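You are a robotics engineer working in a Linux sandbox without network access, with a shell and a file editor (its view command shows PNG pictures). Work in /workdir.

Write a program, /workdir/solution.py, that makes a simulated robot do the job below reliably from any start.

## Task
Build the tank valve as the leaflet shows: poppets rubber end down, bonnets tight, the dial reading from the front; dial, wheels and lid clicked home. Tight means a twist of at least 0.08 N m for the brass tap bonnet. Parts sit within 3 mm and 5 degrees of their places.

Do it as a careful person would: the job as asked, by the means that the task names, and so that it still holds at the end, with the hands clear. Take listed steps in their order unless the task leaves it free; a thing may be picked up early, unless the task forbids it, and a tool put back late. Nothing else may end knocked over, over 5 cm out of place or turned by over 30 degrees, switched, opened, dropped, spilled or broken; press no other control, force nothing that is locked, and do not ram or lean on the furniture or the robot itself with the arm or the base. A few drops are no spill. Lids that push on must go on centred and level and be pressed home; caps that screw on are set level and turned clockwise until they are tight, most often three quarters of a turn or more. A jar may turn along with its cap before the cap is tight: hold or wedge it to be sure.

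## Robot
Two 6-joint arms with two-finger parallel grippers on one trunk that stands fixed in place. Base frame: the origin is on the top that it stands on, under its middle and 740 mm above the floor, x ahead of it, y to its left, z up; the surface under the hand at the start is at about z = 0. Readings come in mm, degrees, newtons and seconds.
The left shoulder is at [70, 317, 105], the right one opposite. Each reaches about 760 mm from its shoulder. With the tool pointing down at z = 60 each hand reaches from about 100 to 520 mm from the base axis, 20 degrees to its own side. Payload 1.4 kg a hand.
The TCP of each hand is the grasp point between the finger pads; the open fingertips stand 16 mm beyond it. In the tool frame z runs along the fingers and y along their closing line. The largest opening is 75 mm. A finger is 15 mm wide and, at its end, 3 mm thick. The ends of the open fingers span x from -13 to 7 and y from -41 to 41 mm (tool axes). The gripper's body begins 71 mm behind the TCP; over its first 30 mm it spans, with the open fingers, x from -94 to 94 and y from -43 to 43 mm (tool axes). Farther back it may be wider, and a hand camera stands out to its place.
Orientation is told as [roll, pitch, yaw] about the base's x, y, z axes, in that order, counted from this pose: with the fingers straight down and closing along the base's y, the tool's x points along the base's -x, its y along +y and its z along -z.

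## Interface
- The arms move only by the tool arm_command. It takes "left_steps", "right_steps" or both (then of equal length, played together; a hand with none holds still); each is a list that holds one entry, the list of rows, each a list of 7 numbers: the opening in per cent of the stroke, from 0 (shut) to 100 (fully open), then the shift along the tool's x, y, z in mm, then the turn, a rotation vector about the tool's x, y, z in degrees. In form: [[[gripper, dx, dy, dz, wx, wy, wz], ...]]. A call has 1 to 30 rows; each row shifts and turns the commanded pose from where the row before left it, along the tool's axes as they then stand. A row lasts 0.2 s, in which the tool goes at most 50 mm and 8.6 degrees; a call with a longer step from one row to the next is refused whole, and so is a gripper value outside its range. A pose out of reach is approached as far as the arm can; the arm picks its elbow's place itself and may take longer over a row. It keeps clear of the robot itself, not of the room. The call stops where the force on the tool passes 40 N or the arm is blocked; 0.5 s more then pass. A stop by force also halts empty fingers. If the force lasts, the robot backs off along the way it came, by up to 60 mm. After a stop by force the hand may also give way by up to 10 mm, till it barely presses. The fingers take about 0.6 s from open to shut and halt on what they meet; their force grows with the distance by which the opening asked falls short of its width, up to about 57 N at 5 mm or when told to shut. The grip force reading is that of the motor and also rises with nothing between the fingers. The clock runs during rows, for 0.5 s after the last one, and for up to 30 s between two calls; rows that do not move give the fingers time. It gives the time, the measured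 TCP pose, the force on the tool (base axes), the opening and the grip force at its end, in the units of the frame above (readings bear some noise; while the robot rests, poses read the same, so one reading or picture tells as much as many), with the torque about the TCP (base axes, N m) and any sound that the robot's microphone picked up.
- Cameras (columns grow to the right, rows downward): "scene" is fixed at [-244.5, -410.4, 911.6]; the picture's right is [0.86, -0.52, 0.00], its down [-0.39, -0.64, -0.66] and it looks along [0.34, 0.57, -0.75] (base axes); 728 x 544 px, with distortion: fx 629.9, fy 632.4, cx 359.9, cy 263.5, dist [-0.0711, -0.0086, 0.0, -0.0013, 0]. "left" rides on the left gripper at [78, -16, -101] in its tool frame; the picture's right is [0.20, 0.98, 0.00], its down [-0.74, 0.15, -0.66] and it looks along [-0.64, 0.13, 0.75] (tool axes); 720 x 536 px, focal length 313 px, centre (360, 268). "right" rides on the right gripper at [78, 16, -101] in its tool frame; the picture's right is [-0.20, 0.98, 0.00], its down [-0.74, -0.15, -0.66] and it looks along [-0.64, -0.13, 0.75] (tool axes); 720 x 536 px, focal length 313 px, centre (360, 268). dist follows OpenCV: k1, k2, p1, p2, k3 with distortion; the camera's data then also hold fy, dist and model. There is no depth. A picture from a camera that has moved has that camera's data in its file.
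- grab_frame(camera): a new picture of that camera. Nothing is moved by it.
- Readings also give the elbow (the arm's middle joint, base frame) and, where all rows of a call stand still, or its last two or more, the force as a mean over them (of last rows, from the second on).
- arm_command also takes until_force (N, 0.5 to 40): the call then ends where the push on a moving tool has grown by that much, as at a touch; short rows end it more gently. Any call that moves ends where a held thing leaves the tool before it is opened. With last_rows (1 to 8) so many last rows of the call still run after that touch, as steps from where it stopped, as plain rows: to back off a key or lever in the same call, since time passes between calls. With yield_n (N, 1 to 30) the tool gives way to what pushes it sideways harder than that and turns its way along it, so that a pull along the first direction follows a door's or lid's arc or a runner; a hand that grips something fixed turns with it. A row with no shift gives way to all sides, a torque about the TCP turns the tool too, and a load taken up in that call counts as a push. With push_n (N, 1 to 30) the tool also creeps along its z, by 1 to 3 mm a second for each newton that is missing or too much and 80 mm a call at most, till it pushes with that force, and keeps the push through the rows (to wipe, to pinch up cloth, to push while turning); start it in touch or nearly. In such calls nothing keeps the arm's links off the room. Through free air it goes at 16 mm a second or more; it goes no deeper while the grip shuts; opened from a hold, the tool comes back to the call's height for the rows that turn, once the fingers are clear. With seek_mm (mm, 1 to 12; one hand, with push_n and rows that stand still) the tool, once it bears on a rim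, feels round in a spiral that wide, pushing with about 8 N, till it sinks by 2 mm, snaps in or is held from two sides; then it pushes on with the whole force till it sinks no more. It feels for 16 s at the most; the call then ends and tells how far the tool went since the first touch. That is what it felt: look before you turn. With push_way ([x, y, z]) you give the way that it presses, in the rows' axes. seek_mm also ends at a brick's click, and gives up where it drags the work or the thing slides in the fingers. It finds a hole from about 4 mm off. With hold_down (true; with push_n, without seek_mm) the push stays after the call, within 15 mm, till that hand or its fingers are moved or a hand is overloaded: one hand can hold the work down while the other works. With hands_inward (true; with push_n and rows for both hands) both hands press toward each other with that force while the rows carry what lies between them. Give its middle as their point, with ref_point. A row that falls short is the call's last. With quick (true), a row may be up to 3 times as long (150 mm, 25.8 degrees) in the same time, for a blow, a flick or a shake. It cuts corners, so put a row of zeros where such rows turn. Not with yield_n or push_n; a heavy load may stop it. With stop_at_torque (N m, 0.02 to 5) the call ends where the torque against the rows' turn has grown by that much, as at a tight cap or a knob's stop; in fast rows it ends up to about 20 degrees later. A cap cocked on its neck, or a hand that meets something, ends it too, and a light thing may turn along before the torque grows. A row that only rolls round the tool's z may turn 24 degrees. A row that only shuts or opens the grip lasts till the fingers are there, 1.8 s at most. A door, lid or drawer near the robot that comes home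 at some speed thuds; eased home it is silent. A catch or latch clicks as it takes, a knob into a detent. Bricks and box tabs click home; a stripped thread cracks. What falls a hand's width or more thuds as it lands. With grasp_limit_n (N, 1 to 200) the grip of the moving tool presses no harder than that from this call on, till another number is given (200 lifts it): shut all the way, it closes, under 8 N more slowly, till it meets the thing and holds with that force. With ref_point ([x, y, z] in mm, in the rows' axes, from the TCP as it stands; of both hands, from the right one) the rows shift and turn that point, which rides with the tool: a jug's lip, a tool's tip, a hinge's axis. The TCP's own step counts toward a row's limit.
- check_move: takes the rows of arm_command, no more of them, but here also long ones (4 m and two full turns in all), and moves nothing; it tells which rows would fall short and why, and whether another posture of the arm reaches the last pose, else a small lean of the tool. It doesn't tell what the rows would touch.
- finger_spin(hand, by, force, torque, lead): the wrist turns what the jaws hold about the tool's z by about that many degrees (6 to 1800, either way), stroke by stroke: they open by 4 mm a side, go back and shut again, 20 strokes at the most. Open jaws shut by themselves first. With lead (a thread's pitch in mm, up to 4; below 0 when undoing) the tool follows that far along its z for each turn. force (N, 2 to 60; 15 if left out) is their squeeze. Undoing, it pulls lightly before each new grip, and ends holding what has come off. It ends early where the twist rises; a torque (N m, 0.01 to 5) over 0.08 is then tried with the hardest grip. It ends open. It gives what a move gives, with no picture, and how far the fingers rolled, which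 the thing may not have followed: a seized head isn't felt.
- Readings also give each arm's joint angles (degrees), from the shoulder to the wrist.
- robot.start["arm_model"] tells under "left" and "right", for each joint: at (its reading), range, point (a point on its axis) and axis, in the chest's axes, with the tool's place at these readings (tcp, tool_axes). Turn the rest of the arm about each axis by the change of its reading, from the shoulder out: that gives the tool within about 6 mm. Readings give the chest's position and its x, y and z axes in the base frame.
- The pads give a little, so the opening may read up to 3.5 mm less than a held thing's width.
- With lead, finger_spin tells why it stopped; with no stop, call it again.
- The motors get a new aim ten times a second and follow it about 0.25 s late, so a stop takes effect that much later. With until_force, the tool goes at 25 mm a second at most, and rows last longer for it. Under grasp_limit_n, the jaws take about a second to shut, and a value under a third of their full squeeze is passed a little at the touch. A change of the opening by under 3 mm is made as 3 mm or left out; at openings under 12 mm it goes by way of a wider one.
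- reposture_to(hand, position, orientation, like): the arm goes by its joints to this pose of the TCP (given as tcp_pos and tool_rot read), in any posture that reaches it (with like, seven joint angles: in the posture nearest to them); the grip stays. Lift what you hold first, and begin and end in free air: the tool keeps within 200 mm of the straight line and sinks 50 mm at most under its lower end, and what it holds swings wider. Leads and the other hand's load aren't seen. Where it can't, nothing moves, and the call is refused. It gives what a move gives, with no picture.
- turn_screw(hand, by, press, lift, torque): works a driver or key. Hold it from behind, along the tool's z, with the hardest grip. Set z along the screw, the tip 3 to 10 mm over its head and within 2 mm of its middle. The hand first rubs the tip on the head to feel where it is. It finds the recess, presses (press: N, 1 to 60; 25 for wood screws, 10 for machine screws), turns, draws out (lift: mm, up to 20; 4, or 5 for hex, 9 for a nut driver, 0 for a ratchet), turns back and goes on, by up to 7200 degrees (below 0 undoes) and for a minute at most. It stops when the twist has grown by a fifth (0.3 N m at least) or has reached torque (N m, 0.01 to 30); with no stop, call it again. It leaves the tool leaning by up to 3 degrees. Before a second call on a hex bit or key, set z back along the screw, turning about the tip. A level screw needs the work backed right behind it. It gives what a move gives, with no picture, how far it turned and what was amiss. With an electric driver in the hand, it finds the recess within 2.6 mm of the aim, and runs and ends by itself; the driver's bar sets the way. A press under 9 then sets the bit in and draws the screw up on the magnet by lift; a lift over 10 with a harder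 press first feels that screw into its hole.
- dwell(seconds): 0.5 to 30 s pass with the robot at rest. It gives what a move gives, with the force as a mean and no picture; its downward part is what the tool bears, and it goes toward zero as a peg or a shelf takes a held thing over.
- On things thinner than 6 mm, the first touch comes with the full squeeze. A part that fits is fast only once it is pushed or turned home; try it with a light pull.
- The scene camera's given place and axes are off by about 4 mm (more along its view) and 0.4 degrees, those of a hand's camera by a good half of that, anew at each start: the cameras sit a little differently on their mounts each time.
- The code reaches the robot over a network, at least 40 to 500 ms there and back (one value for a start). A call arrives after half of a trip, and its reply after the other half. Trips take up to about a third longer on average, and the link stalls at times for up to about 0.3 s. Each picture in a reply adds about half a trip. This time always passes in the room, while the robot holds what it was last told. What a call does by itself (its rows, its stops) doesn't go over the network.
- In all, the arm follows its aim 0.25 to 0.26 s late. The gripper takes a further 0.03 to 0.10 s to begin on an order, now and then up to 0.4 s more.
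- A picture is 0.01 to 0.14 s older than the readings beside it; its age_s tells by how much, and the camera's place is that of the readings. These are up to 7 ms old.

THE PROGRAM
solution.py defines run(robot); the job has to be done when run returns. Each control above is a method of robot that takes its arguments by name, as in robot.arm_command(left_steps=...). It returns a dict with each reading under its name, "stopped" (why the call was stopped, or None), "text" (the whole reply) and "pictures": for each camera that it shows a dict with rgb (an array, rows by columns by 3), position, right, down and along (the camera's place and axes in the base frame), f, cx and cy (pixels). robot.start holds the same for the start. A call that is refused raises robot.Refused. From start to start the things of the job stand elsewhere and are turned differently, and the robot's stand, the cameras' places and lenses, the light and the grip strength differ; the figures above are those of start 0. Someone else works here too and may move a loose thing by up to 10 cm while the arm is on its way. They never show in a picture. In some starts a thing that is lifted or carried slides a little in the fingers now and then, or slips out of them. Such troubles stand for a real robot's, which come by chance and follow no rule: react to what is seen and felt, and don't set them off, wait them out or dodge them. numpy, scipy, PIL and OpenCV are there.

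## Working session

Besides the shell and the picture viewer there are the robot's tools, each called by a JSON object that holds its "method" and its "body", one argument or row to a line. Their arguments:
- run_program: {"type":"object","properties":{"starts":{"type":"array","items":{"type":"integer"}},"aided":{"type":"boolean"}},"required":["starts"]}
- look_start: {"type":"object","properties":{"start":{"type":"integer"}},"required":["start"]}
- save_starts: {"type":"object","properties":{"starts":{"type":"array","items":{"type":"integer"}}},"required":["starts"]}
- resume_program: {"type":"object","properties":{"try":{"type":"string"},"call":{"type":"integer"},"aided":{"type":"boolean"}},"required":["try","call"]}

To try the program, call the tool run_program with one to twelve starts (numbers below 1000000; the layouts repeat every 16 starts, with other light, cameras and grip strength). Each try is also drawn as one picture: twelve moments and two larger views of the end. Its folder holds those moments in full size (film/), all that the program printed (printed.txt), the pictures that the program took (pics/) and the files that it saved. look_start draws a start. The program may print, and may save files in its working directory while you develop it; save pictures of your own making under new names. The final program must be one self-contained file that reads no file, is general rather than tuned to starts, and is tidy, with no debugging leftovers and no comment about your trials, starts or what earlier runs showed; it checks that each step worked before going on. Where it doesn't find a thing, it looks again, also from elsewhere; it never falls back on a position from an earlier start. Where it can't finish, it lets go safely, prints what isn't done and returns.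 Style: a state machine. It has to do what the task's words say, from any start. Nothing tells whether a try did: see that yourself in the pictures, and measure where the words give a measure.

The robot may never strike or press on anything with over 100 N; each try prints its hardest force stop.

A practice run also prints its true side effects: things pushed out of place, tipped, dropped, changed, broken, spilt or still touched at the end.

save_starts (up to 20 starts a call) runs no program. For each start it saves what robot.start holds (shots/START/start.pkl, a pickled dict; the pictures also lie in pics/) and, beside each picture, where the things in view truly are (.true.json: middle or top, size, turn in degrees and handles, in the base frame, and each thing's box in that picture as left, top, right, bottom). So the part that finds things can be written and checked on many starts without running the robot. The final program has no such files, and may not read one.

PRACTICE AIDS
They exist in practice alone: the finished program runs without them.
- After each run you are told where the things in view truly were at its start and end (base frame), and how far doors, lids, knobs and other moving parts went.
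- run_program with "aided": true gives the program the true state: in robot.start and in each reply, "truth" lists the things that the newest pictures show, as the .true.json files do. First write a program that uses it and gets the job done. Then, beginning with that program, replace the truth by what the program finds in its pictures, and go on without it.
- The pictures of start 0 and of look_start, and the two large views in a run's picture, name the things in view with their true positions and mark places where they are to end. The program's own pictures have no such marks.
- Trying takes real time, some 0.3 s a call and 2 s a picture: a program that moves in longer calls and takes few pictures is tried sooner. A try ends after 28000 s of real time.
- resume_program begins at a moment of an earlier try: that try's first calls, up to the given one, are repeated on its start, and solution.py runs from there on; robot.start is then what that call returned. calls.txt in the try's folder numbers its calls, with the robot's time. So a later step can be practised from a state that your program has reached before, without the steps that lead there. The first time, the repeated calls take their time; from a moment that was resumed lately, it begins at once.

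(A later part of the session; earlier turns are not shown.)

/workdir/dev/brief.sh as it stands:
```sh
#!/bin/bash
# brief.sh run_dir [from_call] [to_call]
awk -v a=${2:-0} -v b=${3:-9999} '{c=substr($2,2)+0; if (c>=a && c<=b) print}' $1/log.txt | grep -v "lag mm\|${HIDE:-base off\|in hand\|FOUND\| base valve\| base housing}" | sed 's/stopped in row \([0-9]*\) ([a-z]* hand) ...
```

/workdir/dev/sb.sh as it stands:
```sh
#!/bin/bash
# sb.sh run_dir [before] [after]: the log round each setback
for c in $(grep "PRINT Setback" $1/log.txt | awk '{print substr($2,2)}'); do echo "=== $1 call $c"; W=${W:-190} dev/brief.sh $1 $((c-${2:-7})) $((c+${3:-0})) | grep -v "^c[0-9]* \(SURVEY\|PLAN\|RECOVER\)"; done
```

View /workdir/runs/031_start184/film.png

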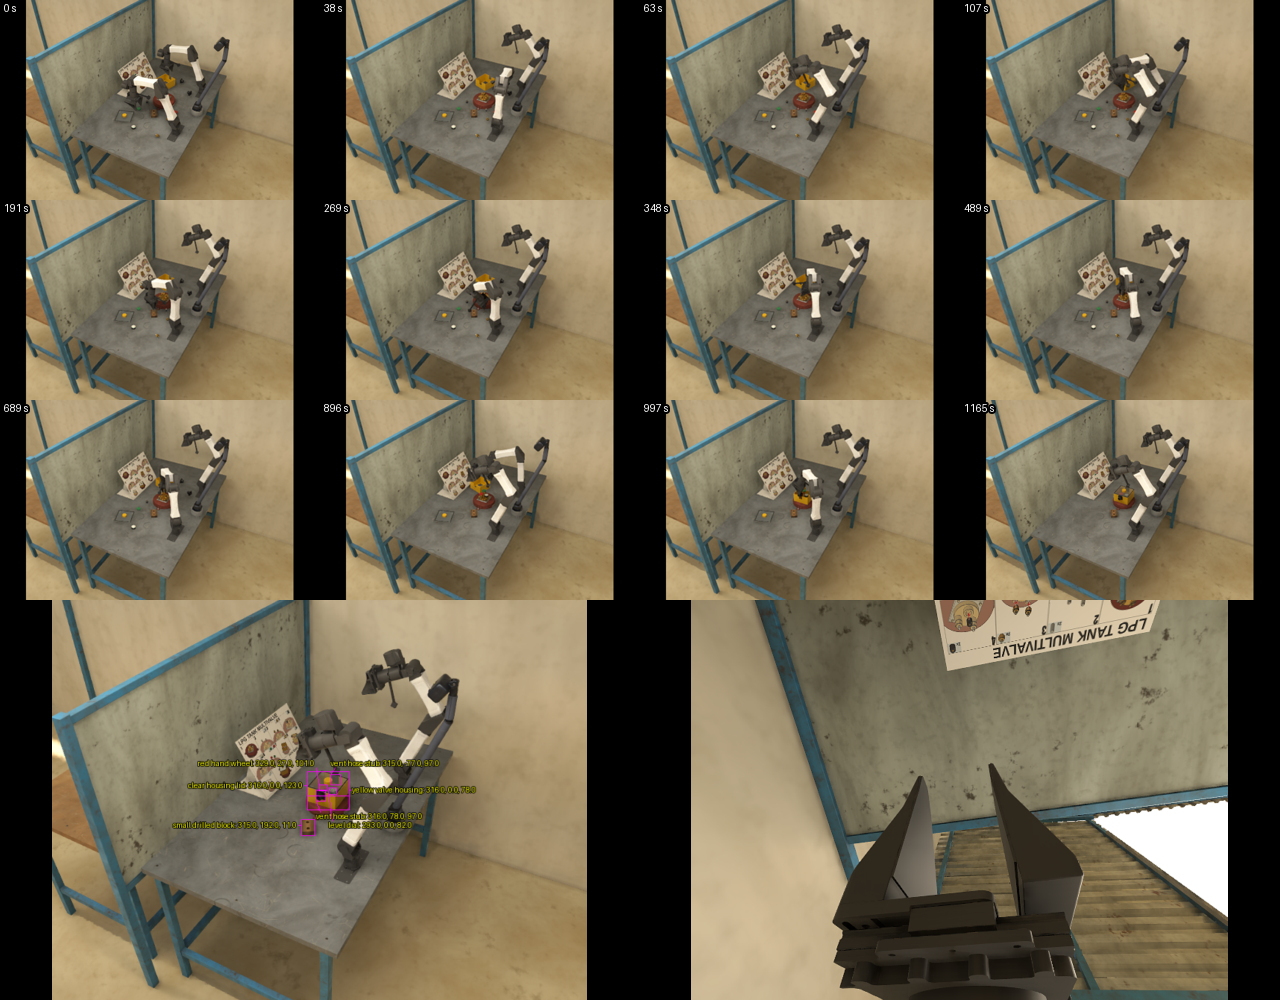

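```bash
cd /workdir; W=230 dev/brief.sh runs/031_start184 558 592; echo; W=230 dev/brief.sh runs/031_start189 422 452
```

```text
c558 dwe l 0 {'seconds': 0.5} t1074 tcp [312.9, 3.1, 161.5] F [1.4, -1.3, -0.6] w 36.5
c558 INSERT
c559 load lid q0.83 734 at [315.7 0.1 143.9] tilt 0.3 yaw 0.4
c559 over seat [ -2.4 1.3 132.5 0.4 0.1 0.8]
c560 arm l 1 t1075 tcp [315.6, 2.7, 164.5] F [-0.5, 0.7, -1.0] w 36.5
c561 arm l 4 u10 t1076 tcp [315.4, 2.9, 147.6] F [1.8, -2.3, 0.0] w 36.5
c562 load lid q0.82 738 at [318.5 0. 129.9] tilt 0.2 yaw -0.6
c562 over seat [ 1.5 0.1 116.5 0.3 -1.2 -0.7]
c563 arm l 1 t1077 tcp [314.5, 1.5, 150.0] F [-1.4, 0.5, -1.9] w 36.5
c564 arm l 1 t1078 tcp [314.3, 3.5, 148.1] F [1.2, -1.4, -0.7] w 36.5
c565 arm l 1 t1079 tcp [314.1, 2.9, 149.7] F [2.3, -2.2, -0.1] w 36.5
c566 arm l 4 u7 t1080 tcp [314.4, 3.1, 143.4] F [0.6, -1.1, 2.3] w 36.5
c567 load lid q0.83 734 at [317. 0.3 125.6] tilt 1.3 yaw 0.3
c567 over seat [ -0.5 0. 111.1 -0. 1.4 0.3]
c568 arm l 7 {'until_force': np.float64(13.5)} t1082 tcp [314.4, 3.3, 141.0] F [-2.4, 1.5, 0.1] w 36.5 heard: snap STOP6
c568 RELEASE
c569 arm l 3 t1084 tcp [314.5, 3.1, 140.4] F [-0.6, 1.1, -0.3] w 46.4
c570 arm l 3 t1085 tcp [315.4, 2.1, 163.4] F [-1.9, 0.8, -1.5] w 46.4
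c570 CHECK
c571 check lid q0.87 703 at [317.3 1. 124.5] tilt 0.2 yaw 0.4
c571 off [ 0.7 0.6 3. -0. 0. -0.2] likeness fast True
c571 PRESS
c572 arm l 8 t1088 tcp [312.9, 4.7, 176.7] F [-0.6, 0.8, 0.1] w 0.0
c573 dwe l 0 {'seconds': 0.5} t1088 tcp [312.9, 4.7, 176.7] F [-0.5, 0.8, 0.2] w 0.0
c575 arm l 1 t1090 tcp [312.4, 4.2, 162.4] F [0.7, -0.9, 0.1] w 0.0
c576 arm l 6 u7 t1091 tcp [311.6, 5.5, 155.0] F [1.2, -0.8, 5.3] w 0.0
c577 arm l 8 {'until_force': np.float64(15.75)} t1093 tcp [310.9, 5.7, 154.8] F [-2.2, 3.4, 3.3] w 0.0 STOP6
c578 arm l 11 {'until_force': np.float64(26.25)} t1096 tcp [311.2, 6.6, 153.3] F [-2.1, 1.6, 11.6] w 0.0 STOP10
c579 arm l 2 t1097 tcp [311.3, 6.5, 154.5] F [-1.1, 1.7, 5.7] w 0.0
c580 arm l 1 t1098 tcp [311.7, 6.9, 154.9] F [-1.4, 0.4, 3.5] w 0.0
c581 arm l 14 {'until_force': np.float64(35.0)} t1101 tcp [311.0, 6.5, 154.2] F [-1.8, 1.9, 5.0] w 0.3 stopped in row 13 (left hand): the force on the tool passed its limit at 45 N (the readings are from after the stop); the comma
c582 arm l 4 t1103 tcp [310.3, 8.1, 177.1] F [-0.9, 1.9, -1.4] w 0.0 
c582 CHECK
c583 check lid q0.87 640 at [317.7 1.2 118.7] tilt 0.3 yaw 0.2
c583 off [ 1. 0.7 -2.8 -0.1 0.3 -0.4] likeness fast False
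c583 PRESS
c584 arm l 8 t1105 tcp [312.8, 5.4, 178.6] F [-1.6, 0.5, -1.3] w 0.0 
c585 dwe l 0 {'seconds': 0.5} t1106 tcp [312.8, 5.4, 178.6] F [-0.9, 1.0, -1.0] w 0.0 
c587 arm l 2 t1108 tcp [312.1, 4.2, 156.9] F [0.8, -1.1, 0.3] w 0.0 
c588 arm l 1 t1108 tcp [312.4, 4.0, 159.4] F [0.8, -1.6, 2.1] w 0.0 
c589 arm l 6 u7 t1110 tcp [313.0, 2.7, 155.8] F [-2.3, 1.6, -1.5] w 0.0 STOP6
c590 arm l 8 {'until_force': np.float64(15.75)} t1112 tcp [312.2, 3.0, 154.9] F [-0.9, 1.5, 1.2] w 0.0 STOP6
c591 arm l 11 {'until_force': np.float64(26.25)} t1115 tcp [312.9, 3.7, 153.3] F [-1.7, 2.1, 12.6] w 0.0 STOP10
c592 arm l 2 t1116 tcp [312.7, 3.3, 154.1] F [-1.5, 2.2, 6.1] w 0.0 

c422 arm l 3 u10 t900 tcp [326.4, -37.0, 138.9] F [-0.2, -0.4, 0.0] w 32.6
c423 load green wheel q0.81 228 at [328.4 -28.4 116.9] tilt 0.2 yaw 59.9
c423 over seat [ -1. 0. 108.7 -0.1 0.1 -0.1]
c424 arm l 1 t902 tcp [326.3, -36.3, 134.8] F [-0.7, 1.7, -1.0] w 32.6
c425 arm l 1 t903 tcp [326.9, -35.6, 136.5] F [-1.3, 1.2, -0.9] w 32.6
c426 arm l 1 t904 tcp [327.5, -36.2, 137.3] F [-1.5, 0.2, 0.0] w 32.6
c427 arm l 1 t904 tcp [326.9, -36.3, 135.4] F [-1.5, 2.0, -1.2] w 32.6
c428 arm l 4 u7 t906 tcp [326.8, -36.3, 128.6] F [1.0, -0.5, 0.3] w 32.6
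c429 load green wheel q0.79 228 at [328.9 -27.4 106.9] tilt 0.9 yaw 59.8
c429 over seat [ 0.6 0.3 98.4 0.3 -0.8 -0.2]
c430 arm l 4 u7 t908 tcp [327.2, -35.8, 124.1] F [2.0, -0.6, 4.4] w 32.6
c431 arm l 7 {'until_force': np.float64(13.5)} t910 tcp [326.1, -36.6, 122.8] F [0.7, 1.2, 1.0] w 32.6 heard: snap STOP6
c431 RELEASE
c432 arm l 3 t911 tcp [326.6, -36.4, 122.4] F [-0.3, 0.7, 0.4] w 41.8
c433 arm l 4 t913 tcp [326.2, -36.1, 149.2] F [-0.6, 0.7, -1.8] w 41.8
c433 CHECK
c434 check green wheel q0.57 237 at [329.1 -28.7 104.2] tilt 4.3 yaw 59.3
c434 off [-1.2 -0.5 3.2 1.4 -4.1 0. ] likeness fast True
c434 PRESS
c435 arm l 8 t916 tcp [328.4, -35.3, 157.1] F [-0.6, 0.7, -0.5] w 0.0
c436 dwe l 0 {'seconds': 0.5} t917 tcp [328.5, -35.3, 157.2] F [-0.4, 0.6, -0.5] w 0.0
c438 arm l 2 t918 tcp [329.2, -34.3, 136.2] F [1.2, -0.9, 0.7] w 0.0
c439 arm l 5 u7 t920 tcp [328.1, -33.3, 131.3] F [2.5, -1.5, 4.6] w 0.0
c440 arm l 8 {'until_force': np.float64(15.75)} t922 tcp [326.9, -33.4, 130.9] F [-2.6, 2.3, 1.5] w 0.0 STOP7
c441 arm l 11 {'until_force': np.float64(26.25)} t925 tcp [326.2, -32.9, 129.8] F [0.0, 4.0, 12.1] w 0.0 STOP11
c442 arm l 2 t926 tcp [326.2, -32.9, 131.0] F [-0.8, 2.9, 4.1] w 0.0
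c443 arm l 14 {'until_force': np.float64(35.0)} t930 tcp [322.3, -31.2, 130.3] F [-0.5, 2.7, 8.4] w 0.4 stopped in row 13 (left hand): the force on the tool passed its limit at 41 N (the readings are from after the stop); the comm
c444 arm l 1 t930 tcp [322.6, -31.2, 131.9] F [-1.7, 0.9, 2.0] w 0.0 
c445 arm l 4 t932 tcp [323.0, -28.9, 152.3] F [-2.2, -0.2, -0.7] w 0.0 
c445 CHECK
c446 check green wheel q0.63 199 at [329. -28.8 107.3] tilt 5.2 yaw 60.2
c446 off [-1.2 -0.6 6.4 0.7 -5.2 0. ] likeness fast False
c447 arm l 18 t937 tcp [255.7, 15.7, 142.5] F [0.4, -2.0, 0.6] w 15.2 
c448 arm l 18 t941 tcp [239.7, 27.8, 196.1] F [-0.2, -1.2, 0.5] w 15.2 
c449 dwe l 0 {'seconds': 0.5} t942 tcp [239.6, 27.8, 196.1] F [0.2, -0.5, 0.5] w 15.2 
c450 check green wheel q0.83 160 at [329.9 -27.7 100.7] tilt 0.5 yaw 60.5
c450 off [-0.4 -0.8 -0.3 0.3 -0.4 0. ] likeness fast False
c450 PRESS
c451 arm l 18 t948 tcp [260.3, 4.2, 152.7] F [0.2, 0.3, 0.2] w 0.0 
c452 arm l 17 t952 tcp [328.4, -34.1, 157.1] F [-1.5, 1.4, -1.1] w 0.0 
```

```bash
cd /workdir; for s in 183 186 189 180 188 182; do W=175 dev/sb.sh runs/031_start$s 9 1; done 2>&1 | cut -c1-175
```

```text
=== runs/031_start183 call 146
c137 dwe l 0 {'seconds': 0.5} t328 tcp [284.8, 299.1, 432.5] F [0.3, 0.6, -0.8] w 20.7
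c138 dwe l 0 {'seconds': 0.5} t329 tcp [284.8, 299.1, 432.6] F [0.4, -0.5, -0.4] w 20.7
c139 arm r 23 t334 tcp [132.3, 188.9, 83.7] F [0.7, -0.6, 0.8] w 43.7
c140 dwe r 0 {'seconds': 0.5} t336 tcp [132.3, 188.9, 83.6] F [0.5, -0.3, 0.0] w 43.7
c141 confirm bonnet True at [136.7 181.2 16.7] tilt 0 yaw 154 doubt 1.1 scores [0.72, 0.71, 0.71, 0.71]
c141 GRASP
c142 arm r 2 t338 tcp [129.8, 190.1, 60.5] F [0.1, -2.3, -0.3] w 43.7
c143 arm r 5 u12 t339 tcp [129.0, 189.2, 40.9] F [-0.1, -0.2, 0.3] w 43.7 right hand out of reach, approached as far as the arm can: row 5 (row 5: the arm would meet the other
c144 arm r 1 t340 tcp [129.0, 189.3, 40.9] F [-0.1, -0.8, -0.4] w 43.7 right hand out of reach, approached as far as the arm can: row 1 (row 1: the arm would meet the other ar
c145 arm r 1 t341 tcp [129.0, 189.3, 41.0] F [0.4, 0.2, -1.1] w 43.7 right hand out of reach, approached as far as the arm can: row 1 (row 1: the arm would meet the other arm;
c146 arm r 1 t342 tcp [129.0, 189.3, 41.0] F [0.2, -0.8, -0.6] w 43.7 right hand out of reach, approached as far as the arm can: row 1 (row 1: the arm would meet the other arm
c146 PRINT Setback: the fingers did not get down to the bonnet
c147 arm r 3 t344 tcp [128.7, 190.4, 42.5] F [0.1, -1.1, 0.2] w 52.6
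=== runs/031_start186 call 300
c291 arm r 18 t561 tcp [285.8, -299.2, 430.6] F [0.7, 0.3, 0.6] w 34.2
c292 dwe r 0 {'seconds': 0.5} t562 tcp [285.8, -299.3, 430.6] F [1.0, 1.2, 0.9] w 34.2
c293 arm l 23 t568 tcp [110.9, -167.7, 74.0] F [0.6, -1.2, -0.2] w 47.6
c294 dwe l 0 {'seconds': 0.5} t569 tcp [110.9, -167.6, 73.7] F [-0.8, -0.2, 1.0] w 47.6
c295 confirm bonnet True at [ 121.2 -168.3 11.3] tilt 90 yaw 70 doubt 1.1 scores [0.72, 0.71, 0.66, 0.43]
c295 GRASP
c296 arm l 2 t571 tcp [113.8, -165.8, 50.6] F [-0.1, -2.1, 0.9] w 47.6
c297 arm l 5 u12 t572 tcp [113.8, -168.0, 36.5] F [0.4, 0.2, 0.0] w 47.6 left hand out of reach, approached as far as the arm can: row 5 (row 5: the arm would meet the robot's
c298 arm l 1 t573 tcp [113.8, -168.0, 36.5] F [-0.2, -0.4, -0.1] w 47.6 left hand out of reach, approached as far as the arm can: row 1 (row 1: the arm would meet the robot's 
c299 arm l 1 t574 tcp [113.8, -167.9, 36.5] F [-0.7, -0.2, 0.4] w 47.6 left hand out of reach, approached as far as the arm can: row 1 (row 1: the arm would meet the robot's b
c300 arm l 1 t575 tcp [113.8, -167.9, 36.4] F [-0.4, 0.5, 1.1] w 47.6 left hand out of reach, approached as far as the arm can: row 1 (row 1: the arm would meet the robot's bo
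c300 PRINT Setback: the fingers did not get down to the bonnet
c300 MOVE right bonnet right cost 71.5 from [ 121.2 -168.3 11.3] tilt 15/15 w 25 bite 4 RELAY [ 278.1 -256. 10.9] tilt 90>90
c300 APPROACH
c301 arm l 24 t581 tcp [280.7, 300.6, 430.2] F [0.6, 0.6, 1.5] w 47.6
=== runs/031_start189 call 213
c204 check bonnet q0.76 258 at [329.2 27.3 88.3] tilt 1.2 yaw -0.2
c204 off [-0. 0.4 0.1 1. -0.6 0. ] likeness fast True
c204 MOVE right bonnet left cost 105.6 from [160.1 356.3 10.9] tilt 30/30 w 32 bite 3 RELAY [180. 196.2 10.9] tilt 90>90
c204 APPROACH
c205 arm l 17 t475 tcp [264.6, 359.7, 130.5] F [-1.0, -0.4, 0.6] w 54.0
c206 arm l 17 t479 tcp [143.9, 373.2, 64.4] F [-0.7, 0.3, 0.1] w 54.0
c207 dwe l 0 {'seconds': 0.5} t480 tcp [144.0, 372.8, 63.9] F [0.0, 0.1, 0.0] w 54.0
c208 confirm bonnet True at [161.9 356.6 11.8] tilt 90 yaw -133 doubt 0.9 scores [0.6, 0.6, 0.6, 0.48]
c208 GRASP
c209 arm l 2 t482 tcp [143.9, 373.0, 58.7] F [0.2, -0.5, 0.1] w 54.0 left hand out of reach, approached as far as the arm can: row 1 (row 1: the arm would meet the robot's bod
c210 arm l 8 u12 t483 tcp [143.9, 373.1, 57.9] F [0.0, 0.7, 0.5] w 54.0 left hand out of reach, approached as far as the arm can: row 1 (row 1: the arm would meet the robot's 
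c211 arm l 3 t484 tcp [143.9, 372.9, 57.7] F [0.3, 0.4, 0.5] w 54.0 left hand out of reach, approached as far as the arm can: row 1 (row 1: the arm would meet the robot's body
c212 arm l 3 t484 tcp [143.9, 372.9, 57.7] F [0.2, 0.0, -0.3] w 54.0 left hand out of reach, approached as far as the arm can: row 1 (row 1: the arm would meet the robot's bod
c213 arm l 3 t485 tcp [143.9, 372.9, 57.7] F [-0.4, -0.4, -0.7] w 54.0 left hand out of reach, approached as far as the arm can: row 1 (row 1: the arm would meet the robot's b
c213 PRINT Setback: the fingers did not get down to the bonnet
c214 arm l 3 t487 tcp [144.3, 373.0, 57.7] F [-0.6, -0.1, 0.3] w 62.9
=== runs/031_start189 call 339
c330 confirm dial True at [222.6 406.2 7.5] tilt 0 yaw -133 doubt 1.0 scores [0.74, 0.17]
c330 MOVE dial left cost 5.7 from [222.6 406.2 7.5] tilt 8/8 w 36 bite 4 final
c330 APPROACH
c331 arm l 28 t748 tcp [221.7, 408.3, 70.6] F [-0.1, 0.8, 0.1] w 57.7
c332 dwe l 0 {'seconds': 0.5} t750 tcp [221.7, 408.2, 70.5] F [-0.3, 0.5, 0.0] w 57.7
c333 confirm dial True at [222.3 405.9 8.2] tilt 0 yaw -133 doubt 1.0 scores [0.83, 0.82]
c333 GRASP
c334 arm l 2 t751 tcp [221.8, 409.4, 50.7] F [0.2, 1.0, -0.4] w 57.7
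c335 arm l 5 u12 t753 tcp [220.7, 408.0, 25.1] F [-0.4, 0.2, 1.2] w 57.7
c336 arm l 3 {'grasp_limit_n': 57.0} t754 tcp [220.6, 408.1, 25.1] F [-0.7, -0.5, 0.7] w 34.8
c337 arm l 5 t756 tcp [221.8, 407.7, 68.5] F [-0.1, -0.8, 0.4] w 34.8
c338 load dial q0.99 162 at [222.2 406. 52. ] tilt 1.1 yaw -133.0
c338 CARRY
c339 arm l 18 t762 tcp [258.9, 330.0, 89.5] F [-1.1, 1.1, -0.3] w 0.0 stopped in row 11 (left hand): the held thing left the tool; the commanded pose is now the measured one
c339 PRINT Setback: the dial has slipped out of the fingers
c340 arm l 10 t765 tcp [224.6, 350.9, 220.8] F [-0.1, 1.3, 0.3] w 15.2
=== runs/031_start180 call 348
c339 dwe r 0 {'seconds': 0.5} t716 tcp [285.6, -299.8, 433.7] F [0.6, 0.2, 1.2] w 28.7
c340 arm l 16 t720 tcp [412.1, 295.0, 67.8] F [2.2, -0.4, 0.4] w 58.3
c341 dwe l 0 {'seconds': 0.5} t721 tcp [411.9, 295.0, 67.7] F [0.0, 0.1, 0.0] w 58.3
c342 confirm dial True at [408.2 297.3 9.3] tilt 0 yaw -30 doubt 1.0 scores [0.74, 0.74]
c342 GRASP
c343 arm l 2 t722 tcp [411.3, 298.6, 46.6] F [-0.9, -0.8, -0.5] w 58.3
c344 arm l 5 u12 t724 tcp [412.0, 297.0, 23.1] F [-0.1, 0.0, 0.4] w 58.3
c345 arm l 3 {'grasp_limit_n': 57.0} t725 tcp [411.8, 297.3, 23.0] F [1.7, -1.0, 1.4] w 34.8
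c346 arm l 5 t727 tcp [410.4, 297.3, 67.1] F [0.4, -0.5, 0.2] w 34.8
c347 load dial q0.90 161 at [407. 296. 54.1] tilt 0.1 yaw -29.9
c347 CARRY
c348 arm l 28 t729 tcp [423.2, 228.3, 79.1] F [0.0, 0.3, 0.3] w 0.0 stopped in row 5 (left hand): the held thing left the tool; the commanded pose is now the measured one
c348 PRINT Setback: the dial has slipped out of the fingers
c349 arm l 12 t733 tcp [339.9, 136.4, 203.6] F [1.9, -0.3, 0.6] w 15.1
=== runs/031_start180 call 411
c402 arm r 4 t813 tcp [328.5, -72.8, 144.3] F [-1.6, -0.5, -1.0] w 41.8
c402 CHECK
c403 check red wheel q0.80 262 at [329.6 -72.7 100.8] tilt 0.5 yaw 30.2
c403 off [ 0. 0.2 -0.2 0.3 0.4 -0. ] likeness fast True
c403 MOVE green wheel right cost 11.9 from [169.9 229.7 8. ] tilt 30/30 w 33 bite 4 final
c403 APPROACH
c404 arm r 15 t817 tcp [170.3, 225.6, 72.2] F [-1.5, -3.0, -0.4] w 54.8
c405 dwe r 0 {'seconds': 0.5} t818 tcp [170.4, 225.5, 72.2] F [0.1, -1.7, 0.2] w 54.8
c406 confirm green wheel True at [169.7 228.7 9.1] tilt 0 yaw -180 doubt 1.3 scores [0.77, 0.77, 0.76, 0.76]
c406 GRASP
c407 arm r 2 t820 tcp [169.7, 225.5, 53.3] F [-0.8, -1.5, -0.1] w 54.8
c408 arm r 6 u12 t821 tcp [168.4, 226.7, 37.4] F [1.1, 0.5, -0.3] w 54.8 right hand out of reach, approached as far as the arm can: row 5 (row 5: the arm would meet the other 
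c409 arm r 1 t822 tcp [168.4, 226.7, 37.4] F [1.1, -0.2, 0.8] w 54.8 right hand out of reach, approached as far as the arm can: row 1 (row 1: the arm would meet the other arm;
c410 arm r 1 t823 tcp [168.4, 226.7, 37.4] F [0.1, 0.4, 0.5] w 54.8 right hand out of reach, approached as far as the arm can: row 1 (row 1: the arm would meet the other arm; 
c411 arm r 1 t824 tcp [168.4, 226.7, 37.4] F [-0.5, -0.1, 0.0] w 54.8 right hand out of reach, approached as far as the arm can: row 1 (row 1: the arm would meet the other arm
c411 PRINT Setback: the fingers did not get down to the green wheel
c412 arm r 3 t825 tcp [168.3, 227.4, 37.6] F [-0.5, 1.3, -0.1] w 63.8
=== runs/031_start188 call 428
c419 arm l 6 u12 t867 tcp [220.2, 349.7, 19.8] F [-1.1, -0.4, 0.2] w 54.5
c420 arm l 1 t868 tcp [220.4, 348.9, 19.2] F [-0.3, 0.3, 0.0] w 54.5
c421 arm l 3 {'grasp_limit_n': 57.0} t869 tcp [220.2, 349.2, 18.5] F [-0.2, -0.9, 0.3] w 32.9
c422 arm l 5 t871 tcp [220.1, 346.9, 63.0] F [-0.5, 0.3, -1.2] w 32.9
c423 load green wheel q0.84 234 at [219.4 344.2 53.3] tilt 0.6 yaw -178.1
c423 CARRY
c424 arm l 23 t877 tcp [394.8, 175.6, 85.8] F [-1.2, -0.1, -0.3] w 32.9
c425 arm l 23 t882 tcp [322.5, -159.4, 160.0] F [0.8, -1.8, 0.4] w 32.9
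c426 dwe l 0 {'seconds': 0.5} t884 tcp [322.1, -159.6, 159.6] F [-0.2, -0.8, -0.8] w 32.9
c427 arm l 4 u12 t885 tcp [311.3, -139.2, 149.1] F [0.7, -0.8, -1.5] w 32.9
c427 INSERT
c428 load green wheel q0.74 235 at [ 328.1 -122.7 125.5] tilt 0.7 yaw -0.5
c428 over seat [ 0.5 3.2 116.9 0.3 -0.7 -0.3]
c428 PRINT Setback: the left arm cannot reach that pose
c429 arm l 1 t886 tcp [311.1, -139.3, 149.1] F [0.0, -0.8, 0.2] w 32.9 left hand out of reach, approached as far as the arm can: row 1 (row 1: joint 4 at its end (1 is at the 
c429 CARRY
=== runs/031_start182 call 565
c556 arm r 1 t1037 tcp [314.8, -140.4, 154.7] F [-0.1, -0.1, -1.2] w 39.1
c557 arm r 1 t1038 tcp [314.8, -139.8, 155.6] F [-1.5, 0.2, 0.1] w 39.1
c558 arm r 4 u7 t1039 tcp [315.7, -138.6, 148.8] F [0.7, -0.2, 0.2] w 39.1
c559 load hose stub q0.77 314 at [ 315.7 -121. 130.5] tilt 0.6 yaw 90.1
c559 over seat [ 0.8 -0.3 112. -0.3 0. 0.1]
c560 arm r 13 u7 t1042 tcp [316.1, -138.2, 128.7] F [-0.7, -0.5, 1.1] w 39.1 STOP13
c561 arm r 4 u10 t1044 tcp [315.9, -138.1, 128.6] F [-0.9, -0.7, 0.8] w 39.1 STOP4
c562 arm r 5 u14 t1046 tcp [315.7, -138.2, 128.6] F [0.5, -1.1, 0.3] w 39.1 STOP5
c563 load hose stub q0.76 315 at [ 315.6 -120.5 110.8] tilt 0.9 yaw 90.2
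c563 over seat [ 1.2 -0.4 92.5 -0.6 -0.8 0.2]
c564 arm r 10 t1048 tcp [314.9, -138.2, 164.8] F [-0.2, -0.2, -1.4] w 39.1
c565 load hose stub q0.76 314 at [ 314.9 -120.6 146.1] tilt 0.5 yaw 90.1
c565 over seat [ 1.2 0.7 127.7 0.4 0.6 0. ]
c565 PRINT Setback: the left hose stub does not go in
c566 arm r 1 t1049 tcp [314.6, -137.8, 169.5] F [-0.3, -0.3, -0.7] w 39.1
c566 CARRY
```

```bash
cd /workdir; W=150 dev/brief.sh runs/031_start182 492 535 | cut -c1-150; grep -n "MOVE" runs/031_start182/log.txt | tail -8 | cut -c1-170; ls runs/031_start182/pics | tail -40 | tr '\n' ' '
```

```text
c492 arm r 5 t952 tcp [230.9, 82.2, 88.8] F [-0.6, -0.2, -0.6] w 39.1
c493 load hose stub q0.74 309 at [239.2 90. 65.3] tilt 0.5 yaw 0.1
c493 CARRY
c494 arm r 23 t961 tcp [273.9, -30.1, 122.0] F [-0.2, -1.3, -1.2] w 39.1
c495 arm r 23 t966 tcp [269.5, -98.8, 157.5] F [-1.1, -0.4, -1.1] w 39.1
c496 arm r 23 t971 tcp [316.1, -138.4, 172.5] F [0.4, 0.5, 0.8] w 39.1
c497 dwe r 0 {'seconds': 0.5} t972 tcp [316.1, -138.4, 172.5] F [-0.3, -0.1, 0.2] w 39.1
c497 INSERT
c498 load hose stub q0.74 315 at [ 316.2 -120.9 153.7] tilt 0.7 yaw 90.5
c498 over seat [ 1.6 -0.1 135.3 -0.1 0.7 0.5]
c499 arm r 4 u10 t974 tcp [315.1, -140.8, 154.7] F [-1.5, -0.3, -0.8] w 39.1
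c500 load hose stub q0.76 315 at [ 315.1 -123.3 135.9] tilt 0.2 yaw 90.3
c500 over seat [ 0.2 1.5 117.6 -0.2 0.2 0.5]
c501 arm r 1 t975 tcp [316.7, -141.1, 154.9] F [-1.4, 0.7, -0.6] w 39.1
c502 arm r 4 u7 t976 tcp [317.6, -140.9, 149.3] F [0.7, 0.1, 0.1] w 39.1
c503 load hose stub q0.76 315 at [ 317.7 -123.4 130.8] tilt 0.4 yaw 89.7
c503 over seat [ 0.7 -1. 112.5 0. -0.2 -0.1]
c504 arm r 14 u7 t980 tcp [317.6, -139.1, 128.8] F [-1.5, -0.3, 1.0] w 39.1 STOP14
c505 arm r 4 u10 t982 tcp [317.3, -138.7, 128.7] F [-0.7, -0.4, 0.5] w 39.1 STOP4
c506 arm r 5 u14 t983 tcp [317.7, -139.3, 127.4] F [0.9, -2.5, 12.3] w 39.1
c507 arm r 2 t984 tcp [318.0, -140.3, 128.2] F [-1.1, 0.1, 1.4] w 39.1
c508 load hose stub q0.77 317 at [ 318. -122.8 110.2] tilt 0.6 yaw 89.7
c508 over seat [ 1.1 -1. 92.6 -0.1 -0.7 0.4]
c509 arm r 10 t987 tcp [318.0, -142.3, 160.0] F [-1.5, -0.2, -1.2] w 39.1
c510 load hose stub q0.74 315 at [ 318.2 -125.1 141.1] tilt 0.9 yaw 89.2
c510 over seat [ -2.2 -1.5 122.6 0.5 1.1 -0.8]
c511 arm r 1 u10 t988 tcp [316.4, -141.4, 155.9] F [1.8, 1.1, 1.2] w 39.1
c512 load hose stub q0.76 316 at [ 316.6 -124. 137.3] tilt 0.6 yaw 89.9
c512 over seat [ -0.8 -0. 118.8 0. 0.8 0. ]
c513 arm r 1 t989 tcp [316.3, -140.5, 153.9] F [0.0, 1.0, 1.5] w 39.1
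c514 arm r 4 u7 t990 tcp [317.0, -141.1, 148.7] F [-0.4, 0.6, 0.6] w 39.1
c515 load hose stub q0.77 317 at [ 317. -123.5 130.3] tilt 0.8 yaw 90.4
c515 over seat [ 0.5 -0.4 112. -0.3 -0.4 0.5]
c516 arm r 13 u7 t994 tcp [316.7, -139.0, 128.9] F [-1.2, 0.0, 1.7] w 39.1 STOP13
c517 arm r 4 u10 t995 tcp [317.0, -139.0, 128.9] F [-0.2, 0.0, 0.0] w 39.1 STOP4
c518 arm r 5 u14 t997 tcp [316.3, -138.7, 128.5] F [-1.0, -0.3, 0.5] w 39.1 STOP5
c519 load hose stub q0.77 317 at [ 316.3 -120.9 110.8] tilt 1.4 yaw 90.0
c519 over seat [ 1.2 -0.7 92.5 -0.6 -0.9 0.3]
c520 arm r 10 t1000 tcp [317.5, -138.8, 163.8] F [-0.3, -0.2, -0.4] w 39.1
c521 load hose stub q0.76 313 at [ 317.8 -121.1 145.5] tilt 1.0 yaw 89.9
c521 over seat [ 1.3 -1.3 127.1 -0.5 -0.6 0.3]
c522 arm r 2 u10 t1001 tcp [315.2, -140.4, 156.6] F [1.4, -0.2, 0.5] w 39.1
c523 load hose stub q0.76 316 at [ 315.4 -122.8 138.1] tilt 0.2 yaw 89.8
c523 over seat [ -0.8 0.7 119.6 -0. 0.1 0.1]
c524 arm r 1 t1002 tcp [316.4, -139.4, 154.3] F [-2.0, -0.3, -1.1] w 39.1
c525 arm r 1 t1003 tcp [317.1, -140.2, 155.2] F [-0.9, -0.6, -0.6] w 39.1
c526 arm r 1 t1004 tcp [317.2, -140.2, 155.3] F [-0.1, 0.1, -1.1] w 39.1
c527 arm r 1 t1005 tcp [315.8, -140.1, 154.4] F [1.1, 0.6, 0.6] w 39.1
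c528 arm r 1 t1006 tcp [316.0, -139.6, 155.3] F [1.0, 0.6, 0.2] w 39.1
c529 arm r 4 u7 t1007 tcp [316.8, -140.2, 147.9] F [-0.2, 0.1, 1.0] w 39.1
c530 load hose stub q0.77 316 at [ 317. -122.7 129.5] tilt 0.3 yaw 89.3
c530 over seat [ 0.6 -0.4 111.2 0.1 -0.1 -0.2]
c531 arm r 13 u7 t1010 tcp [317.4, -139.9, 128.8] F [0.1, 1.5, 1.6] w 39.1 STOP13
c532 arm r 4 u10 t1012 tcp [316.5, -138.8, 128.9] F [-0.8, -0.8, -0.1] w 39.1 STOP4
c533 arm r 5 u14 t1014 tcp [316.5, -138.7, 128.5] F [-1.1, -0.7, 0.8] w 39.1 STOP5
c534 load hose stub q0.77 317 at [ 316.5 -120.9 111. ] tilt 1.6 yaw 90.1
c534 over seat [ 1.3 -0.7 92.6 -0.6 -1.3 0.3]
c535 arm r 10 t1016 tcp [316.3, -139.6, 163.3] F [-0.1, -1.2, -0.6] w 39.1
926: 759 c417 MOVE green wheel right cost 3.9 from [204.6  82.    8. ] tilt 8/8 w 33 bite 4 final
984: 780 c438 MOVE housing right cost 24.9 from [ 244.4 -300.9   18.9] tilt 15/15 w 31.5 bite 5 RELAY [240.  90.   0.] tilt 0>0
1019: 803 c455 MOVE housing right cost 8.7 from [ 104.4 -617.1   37.6] tilt 15/15 w 3 bite 8 final
1093: 834 c485 MOVE left hose stub right cost 8.1 from [238.3  89.1  18.9] tilt 15/15 w 40 bite 4 final
1324: 939 c575 MOVE left hose stub right cost 6.4 from [299.   60.6  18.9] tilt 15/15 w 31.5 bite 5 final
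1385: 961 c597 MOVE right hose stub right cost 21.5 from [ 297.7 -650.9   18.9] tilt 8/8 w 40 bite 4 RELAY [ 240. -510.    0.] tilt 0>0
1419: 986 c613 MOVE right hose stub right cost 6.4 from [ 239.8 -510.1   18.9] tilt 8/7 w 31.5 bite 5 final
1482:1009 c636 MOVE lid left cost 21.8 from [556.7 136.7  13.4] tilt 38/38 w 37 bite 5 final
633_right.json 633_right.png 637_right.json 637_right.png 640_right.json 640_right.png 643_right.json 643_right.png 647_right.json 647_right.png 650_right.json 650_right.png 655_right.json 655_right.png 659_right.json 659_right.png 666_right.json 666_right.png 673_right.json 673_right.png 676_right.json 676_right.png 679_right.json 679_right.png 683_right.json 683_right.png 687_right.json 687_right.png 693_left.json 693_left.png 698_left.json 698_left.png 702_left.json 702_left.png 704_left.json 704_left.png 708_left.json 708_left.png 719_left.json 719_left.png 
```

```bash
cd /workdir; ls runs/031_start182/pics | grep png | awk -F_ '$1>535 && $1<575' | tr '\n' ' '; grep -h "stub.*MOVE\|MOVE.*stub" runs/0{25,27,29,31}_start*/log.txt | grep final | awk '{for(i=1;i<=NF;i++) if($i=="w") print $(i-1),$(i+1),$(i+3)}' | sort | uniq -c | sort -rn | head -30; grep -c "stub does not go in" runs/0{25,27,29,31}_start*/log.txt | grep -v ":0"; sed -n 500,512p runs/031_start182/calls.txt | cut -c1-200
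```

```text
540_right.png 545_right.png 547_right.png 551_right.png 556_right.png 558_right.png 560_right.png 563_right.png 567_right.png 569_right.png 571_right.png      34 15/15 31.5 5
     16 8/7 31.5 5
     15 8/8 31.5 5
      6 15/15 40 2
      4 38/38 40 2
      4 23/23 40 2
      4 23/23 31.5 5
      3 8/8 40 4
      2 45/45 26 5
      2 30/30 40 2
      2 23/22 31.5 5
      2 15/15 40 4
      1 45/45 40 2
      1 30/30 26 5
      1 23/23 31.5 4
      1 0/0 40 4
runs/031_start182/log.txt:1
500 974.0 s grab_frame
501 974.9 s arm_command
502 976.3 s arm_command
503 976.4 s grab_frame
504 980.0 s arm_command
505 981.6 s arm_command
506 983.2 s arm_command
507 984.1 s arm_command
508 984.2 s grab_frame
509 986.9 s arm_command
510 987.0 s grab_frame
511 988.0 s arm_command
512 988.1 s grab_frame
```

```bash
cd /workdir; python3 - <<'E'
import cv2,numpy as np
ims=[cv2.imread(f'runs/031_start182/pics/{k}_right.png') for k in (547,551)]
ims=[cv2.resize(i[120:460,190:530],None,fx=2,fy=2,interpolation=cv2.INTER_CUBIC) for i in ims]
cv2.imwrite('v/a.png',(255*(np.hstack(ims)/255.)**.65).astype(np.uint8))
E
W=150 dev/brief.sh runs/031_start182 574 600 | cut -c1-150
```

```text
c574 arm r 3 t1062 tcp [308.7, 42.2, 42.4] F [-0.9, -0.2, -0.2] w 49.0
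c575 arm r 6 t1064 tcp [309.2, 42.3, 84.5] F [1.4, 1.4, -0.4] w 49.0
c575 SURVEY
c575 PLAN
c575 MOVE left hose stub right cost 6.4 from [299. 60.6 18.9] tilt 15/15 w 31.5 bite 5 final
c575 APPROACH
c576 arm r 20 t1069 tcp [299.3, 51.6, 86.8] F [0.0, 0.0, 0.1] w 53.0
c577 dwe r 0 {'seconds': 0.5} t1070 tcp [299.3, 51.6, 86.7] F [0.9, 0.0, 0.2] w 53.0
c578 confirm hose stub True at [298.7 60.2 20.9] tilt 0 yaw 121 doubt 1.1 scores [0.76, 0.76, 0.76, 0.48]
c578 GRASP
c579 arm r 2 t1073 tcp [298.3, 49.5, 64.4] F [1.6, 1.4, 0.1] w 53.0
c580 arm r 5 u12 t1074 tcp [299.8, 52.3, 43.5] F [1.2, 1.6, -0.4] w 53.0
c581 arm r 1 t1075 tcp [298.2, 51.5, 40.8] F [0.9, 0.7, 0.2] w 53.0
c582 arm r 3 {'grasp_limit_n': 57.0} t1077 tcp [299.0, 51.6, 41.1] F [0.4, 0.4, 0.7] w 31.0
c583 arm r 5 t1078 tcp [299.8, 51.3, 85.2] F [-0.9, -0.7, -0.8] w 31.0
c584 load hose stub q0.80 435 at [299.5 61.2 65.2] tilt 0.4 yaw 120.8
c584 CARRY
c585 arm r 13 t1082 tcp [315.3, -126.8, 171.4] F [-0.5, 0.8, -1.8] w 31.0
c586 dwe r 0 {'seconds': 0.5} t1083 tcp [315.3, -126.8, 171.4] F [0.1, 0.3, -0.5] w 31.0
c586 INSERT
c587 load hose stub q0.84 435 at [ 316.6 -120.5 152.1] tilt 0.5 yaw 90.7
c587 over seat [ 2.8 0.8 133.1 0.7 0.6 0.9]
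c588 arm r 1 t1084 tcp [315.3, -131.0, 168.7] F [1.3, 1.0, 1.2] w 31.0
c589 arm r 3 u10 t1085 tcp [315.3, -128.6, 158.3] F [-0.3, 0.5, 1.1] w 31.0
c590 load hose stub q0.83 435 at [ 316.8 -122.3 139.1] tilt 0.5 yaw 89.9
c590 over seat [ -0.2 -0.7 120.1 0. -0. -0.2]
c591 arm r 1 t1086 tcp [314.4, -128.4, 155.2] F [1.1, 1.6, 0.4] w 31.0
c592 arm r 3 u7 t1087 tcp [315.0, -128.5, 150.0] F [0.4, 1.2, 0.4] w 31.0
c593 load hose stub q0.81 430 at [ 316.4 -122.1 131. ] tilt 0.7 yaw 90.0
c593 over seat [ 0.7 1.4 111.9 0.1 -0.4 0.5]
c594 arm r 13 u7 t1090 tcp [315.5, -128.6, 125.5] F [-0.7, 0.0, 0.7] w 31.0
c594 RELEASE
c595 arm r 3 t1092 tcp [316.4, -129.2, 125.6] F [0.4, -0.1, 0.7] w 40.9
c596 arm r 6 t1094 tcp [315.6, -128.4, 166.5] F [-0.3, -1.1, -0.2] w 40.9
c596 CHECK
c597 check hose stub q0.82 351 at [ 313.9 -120.4 97.4] tilt 0.6 yaw 90.3
c597 off [ 1. 1.9 1.2 0.5 -0.1 -0.1] likeness fast False
c597 SURVEY
c597 PLAN
c597 MOVE right hose stub right cost 21.5 from [ 297.7 -650.9 18.9] tilt 8/8 w 40 bite 4 RELAY [ 240. -510. 0.] tilt 0>0
c597 APPROACH
c598 arm r 22 t1100 tcp [298.5, -651.2, 95.4] F [-1.1, 1.1, -0.8] w 62.0
c599 dwe r 0 {'seconds': 0.5} t1101 tcp [298.6, -651.1, 95.3] F [-0.6, 0.7, -0.5] w 62.0
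c600 confirm hose stub True at [ 298.6 -652. 15.9] tilt 0 yaw 57 doubt 1.1 scores [0.75, 0.75, 0.75, 0.51]
c600 GRASP
```

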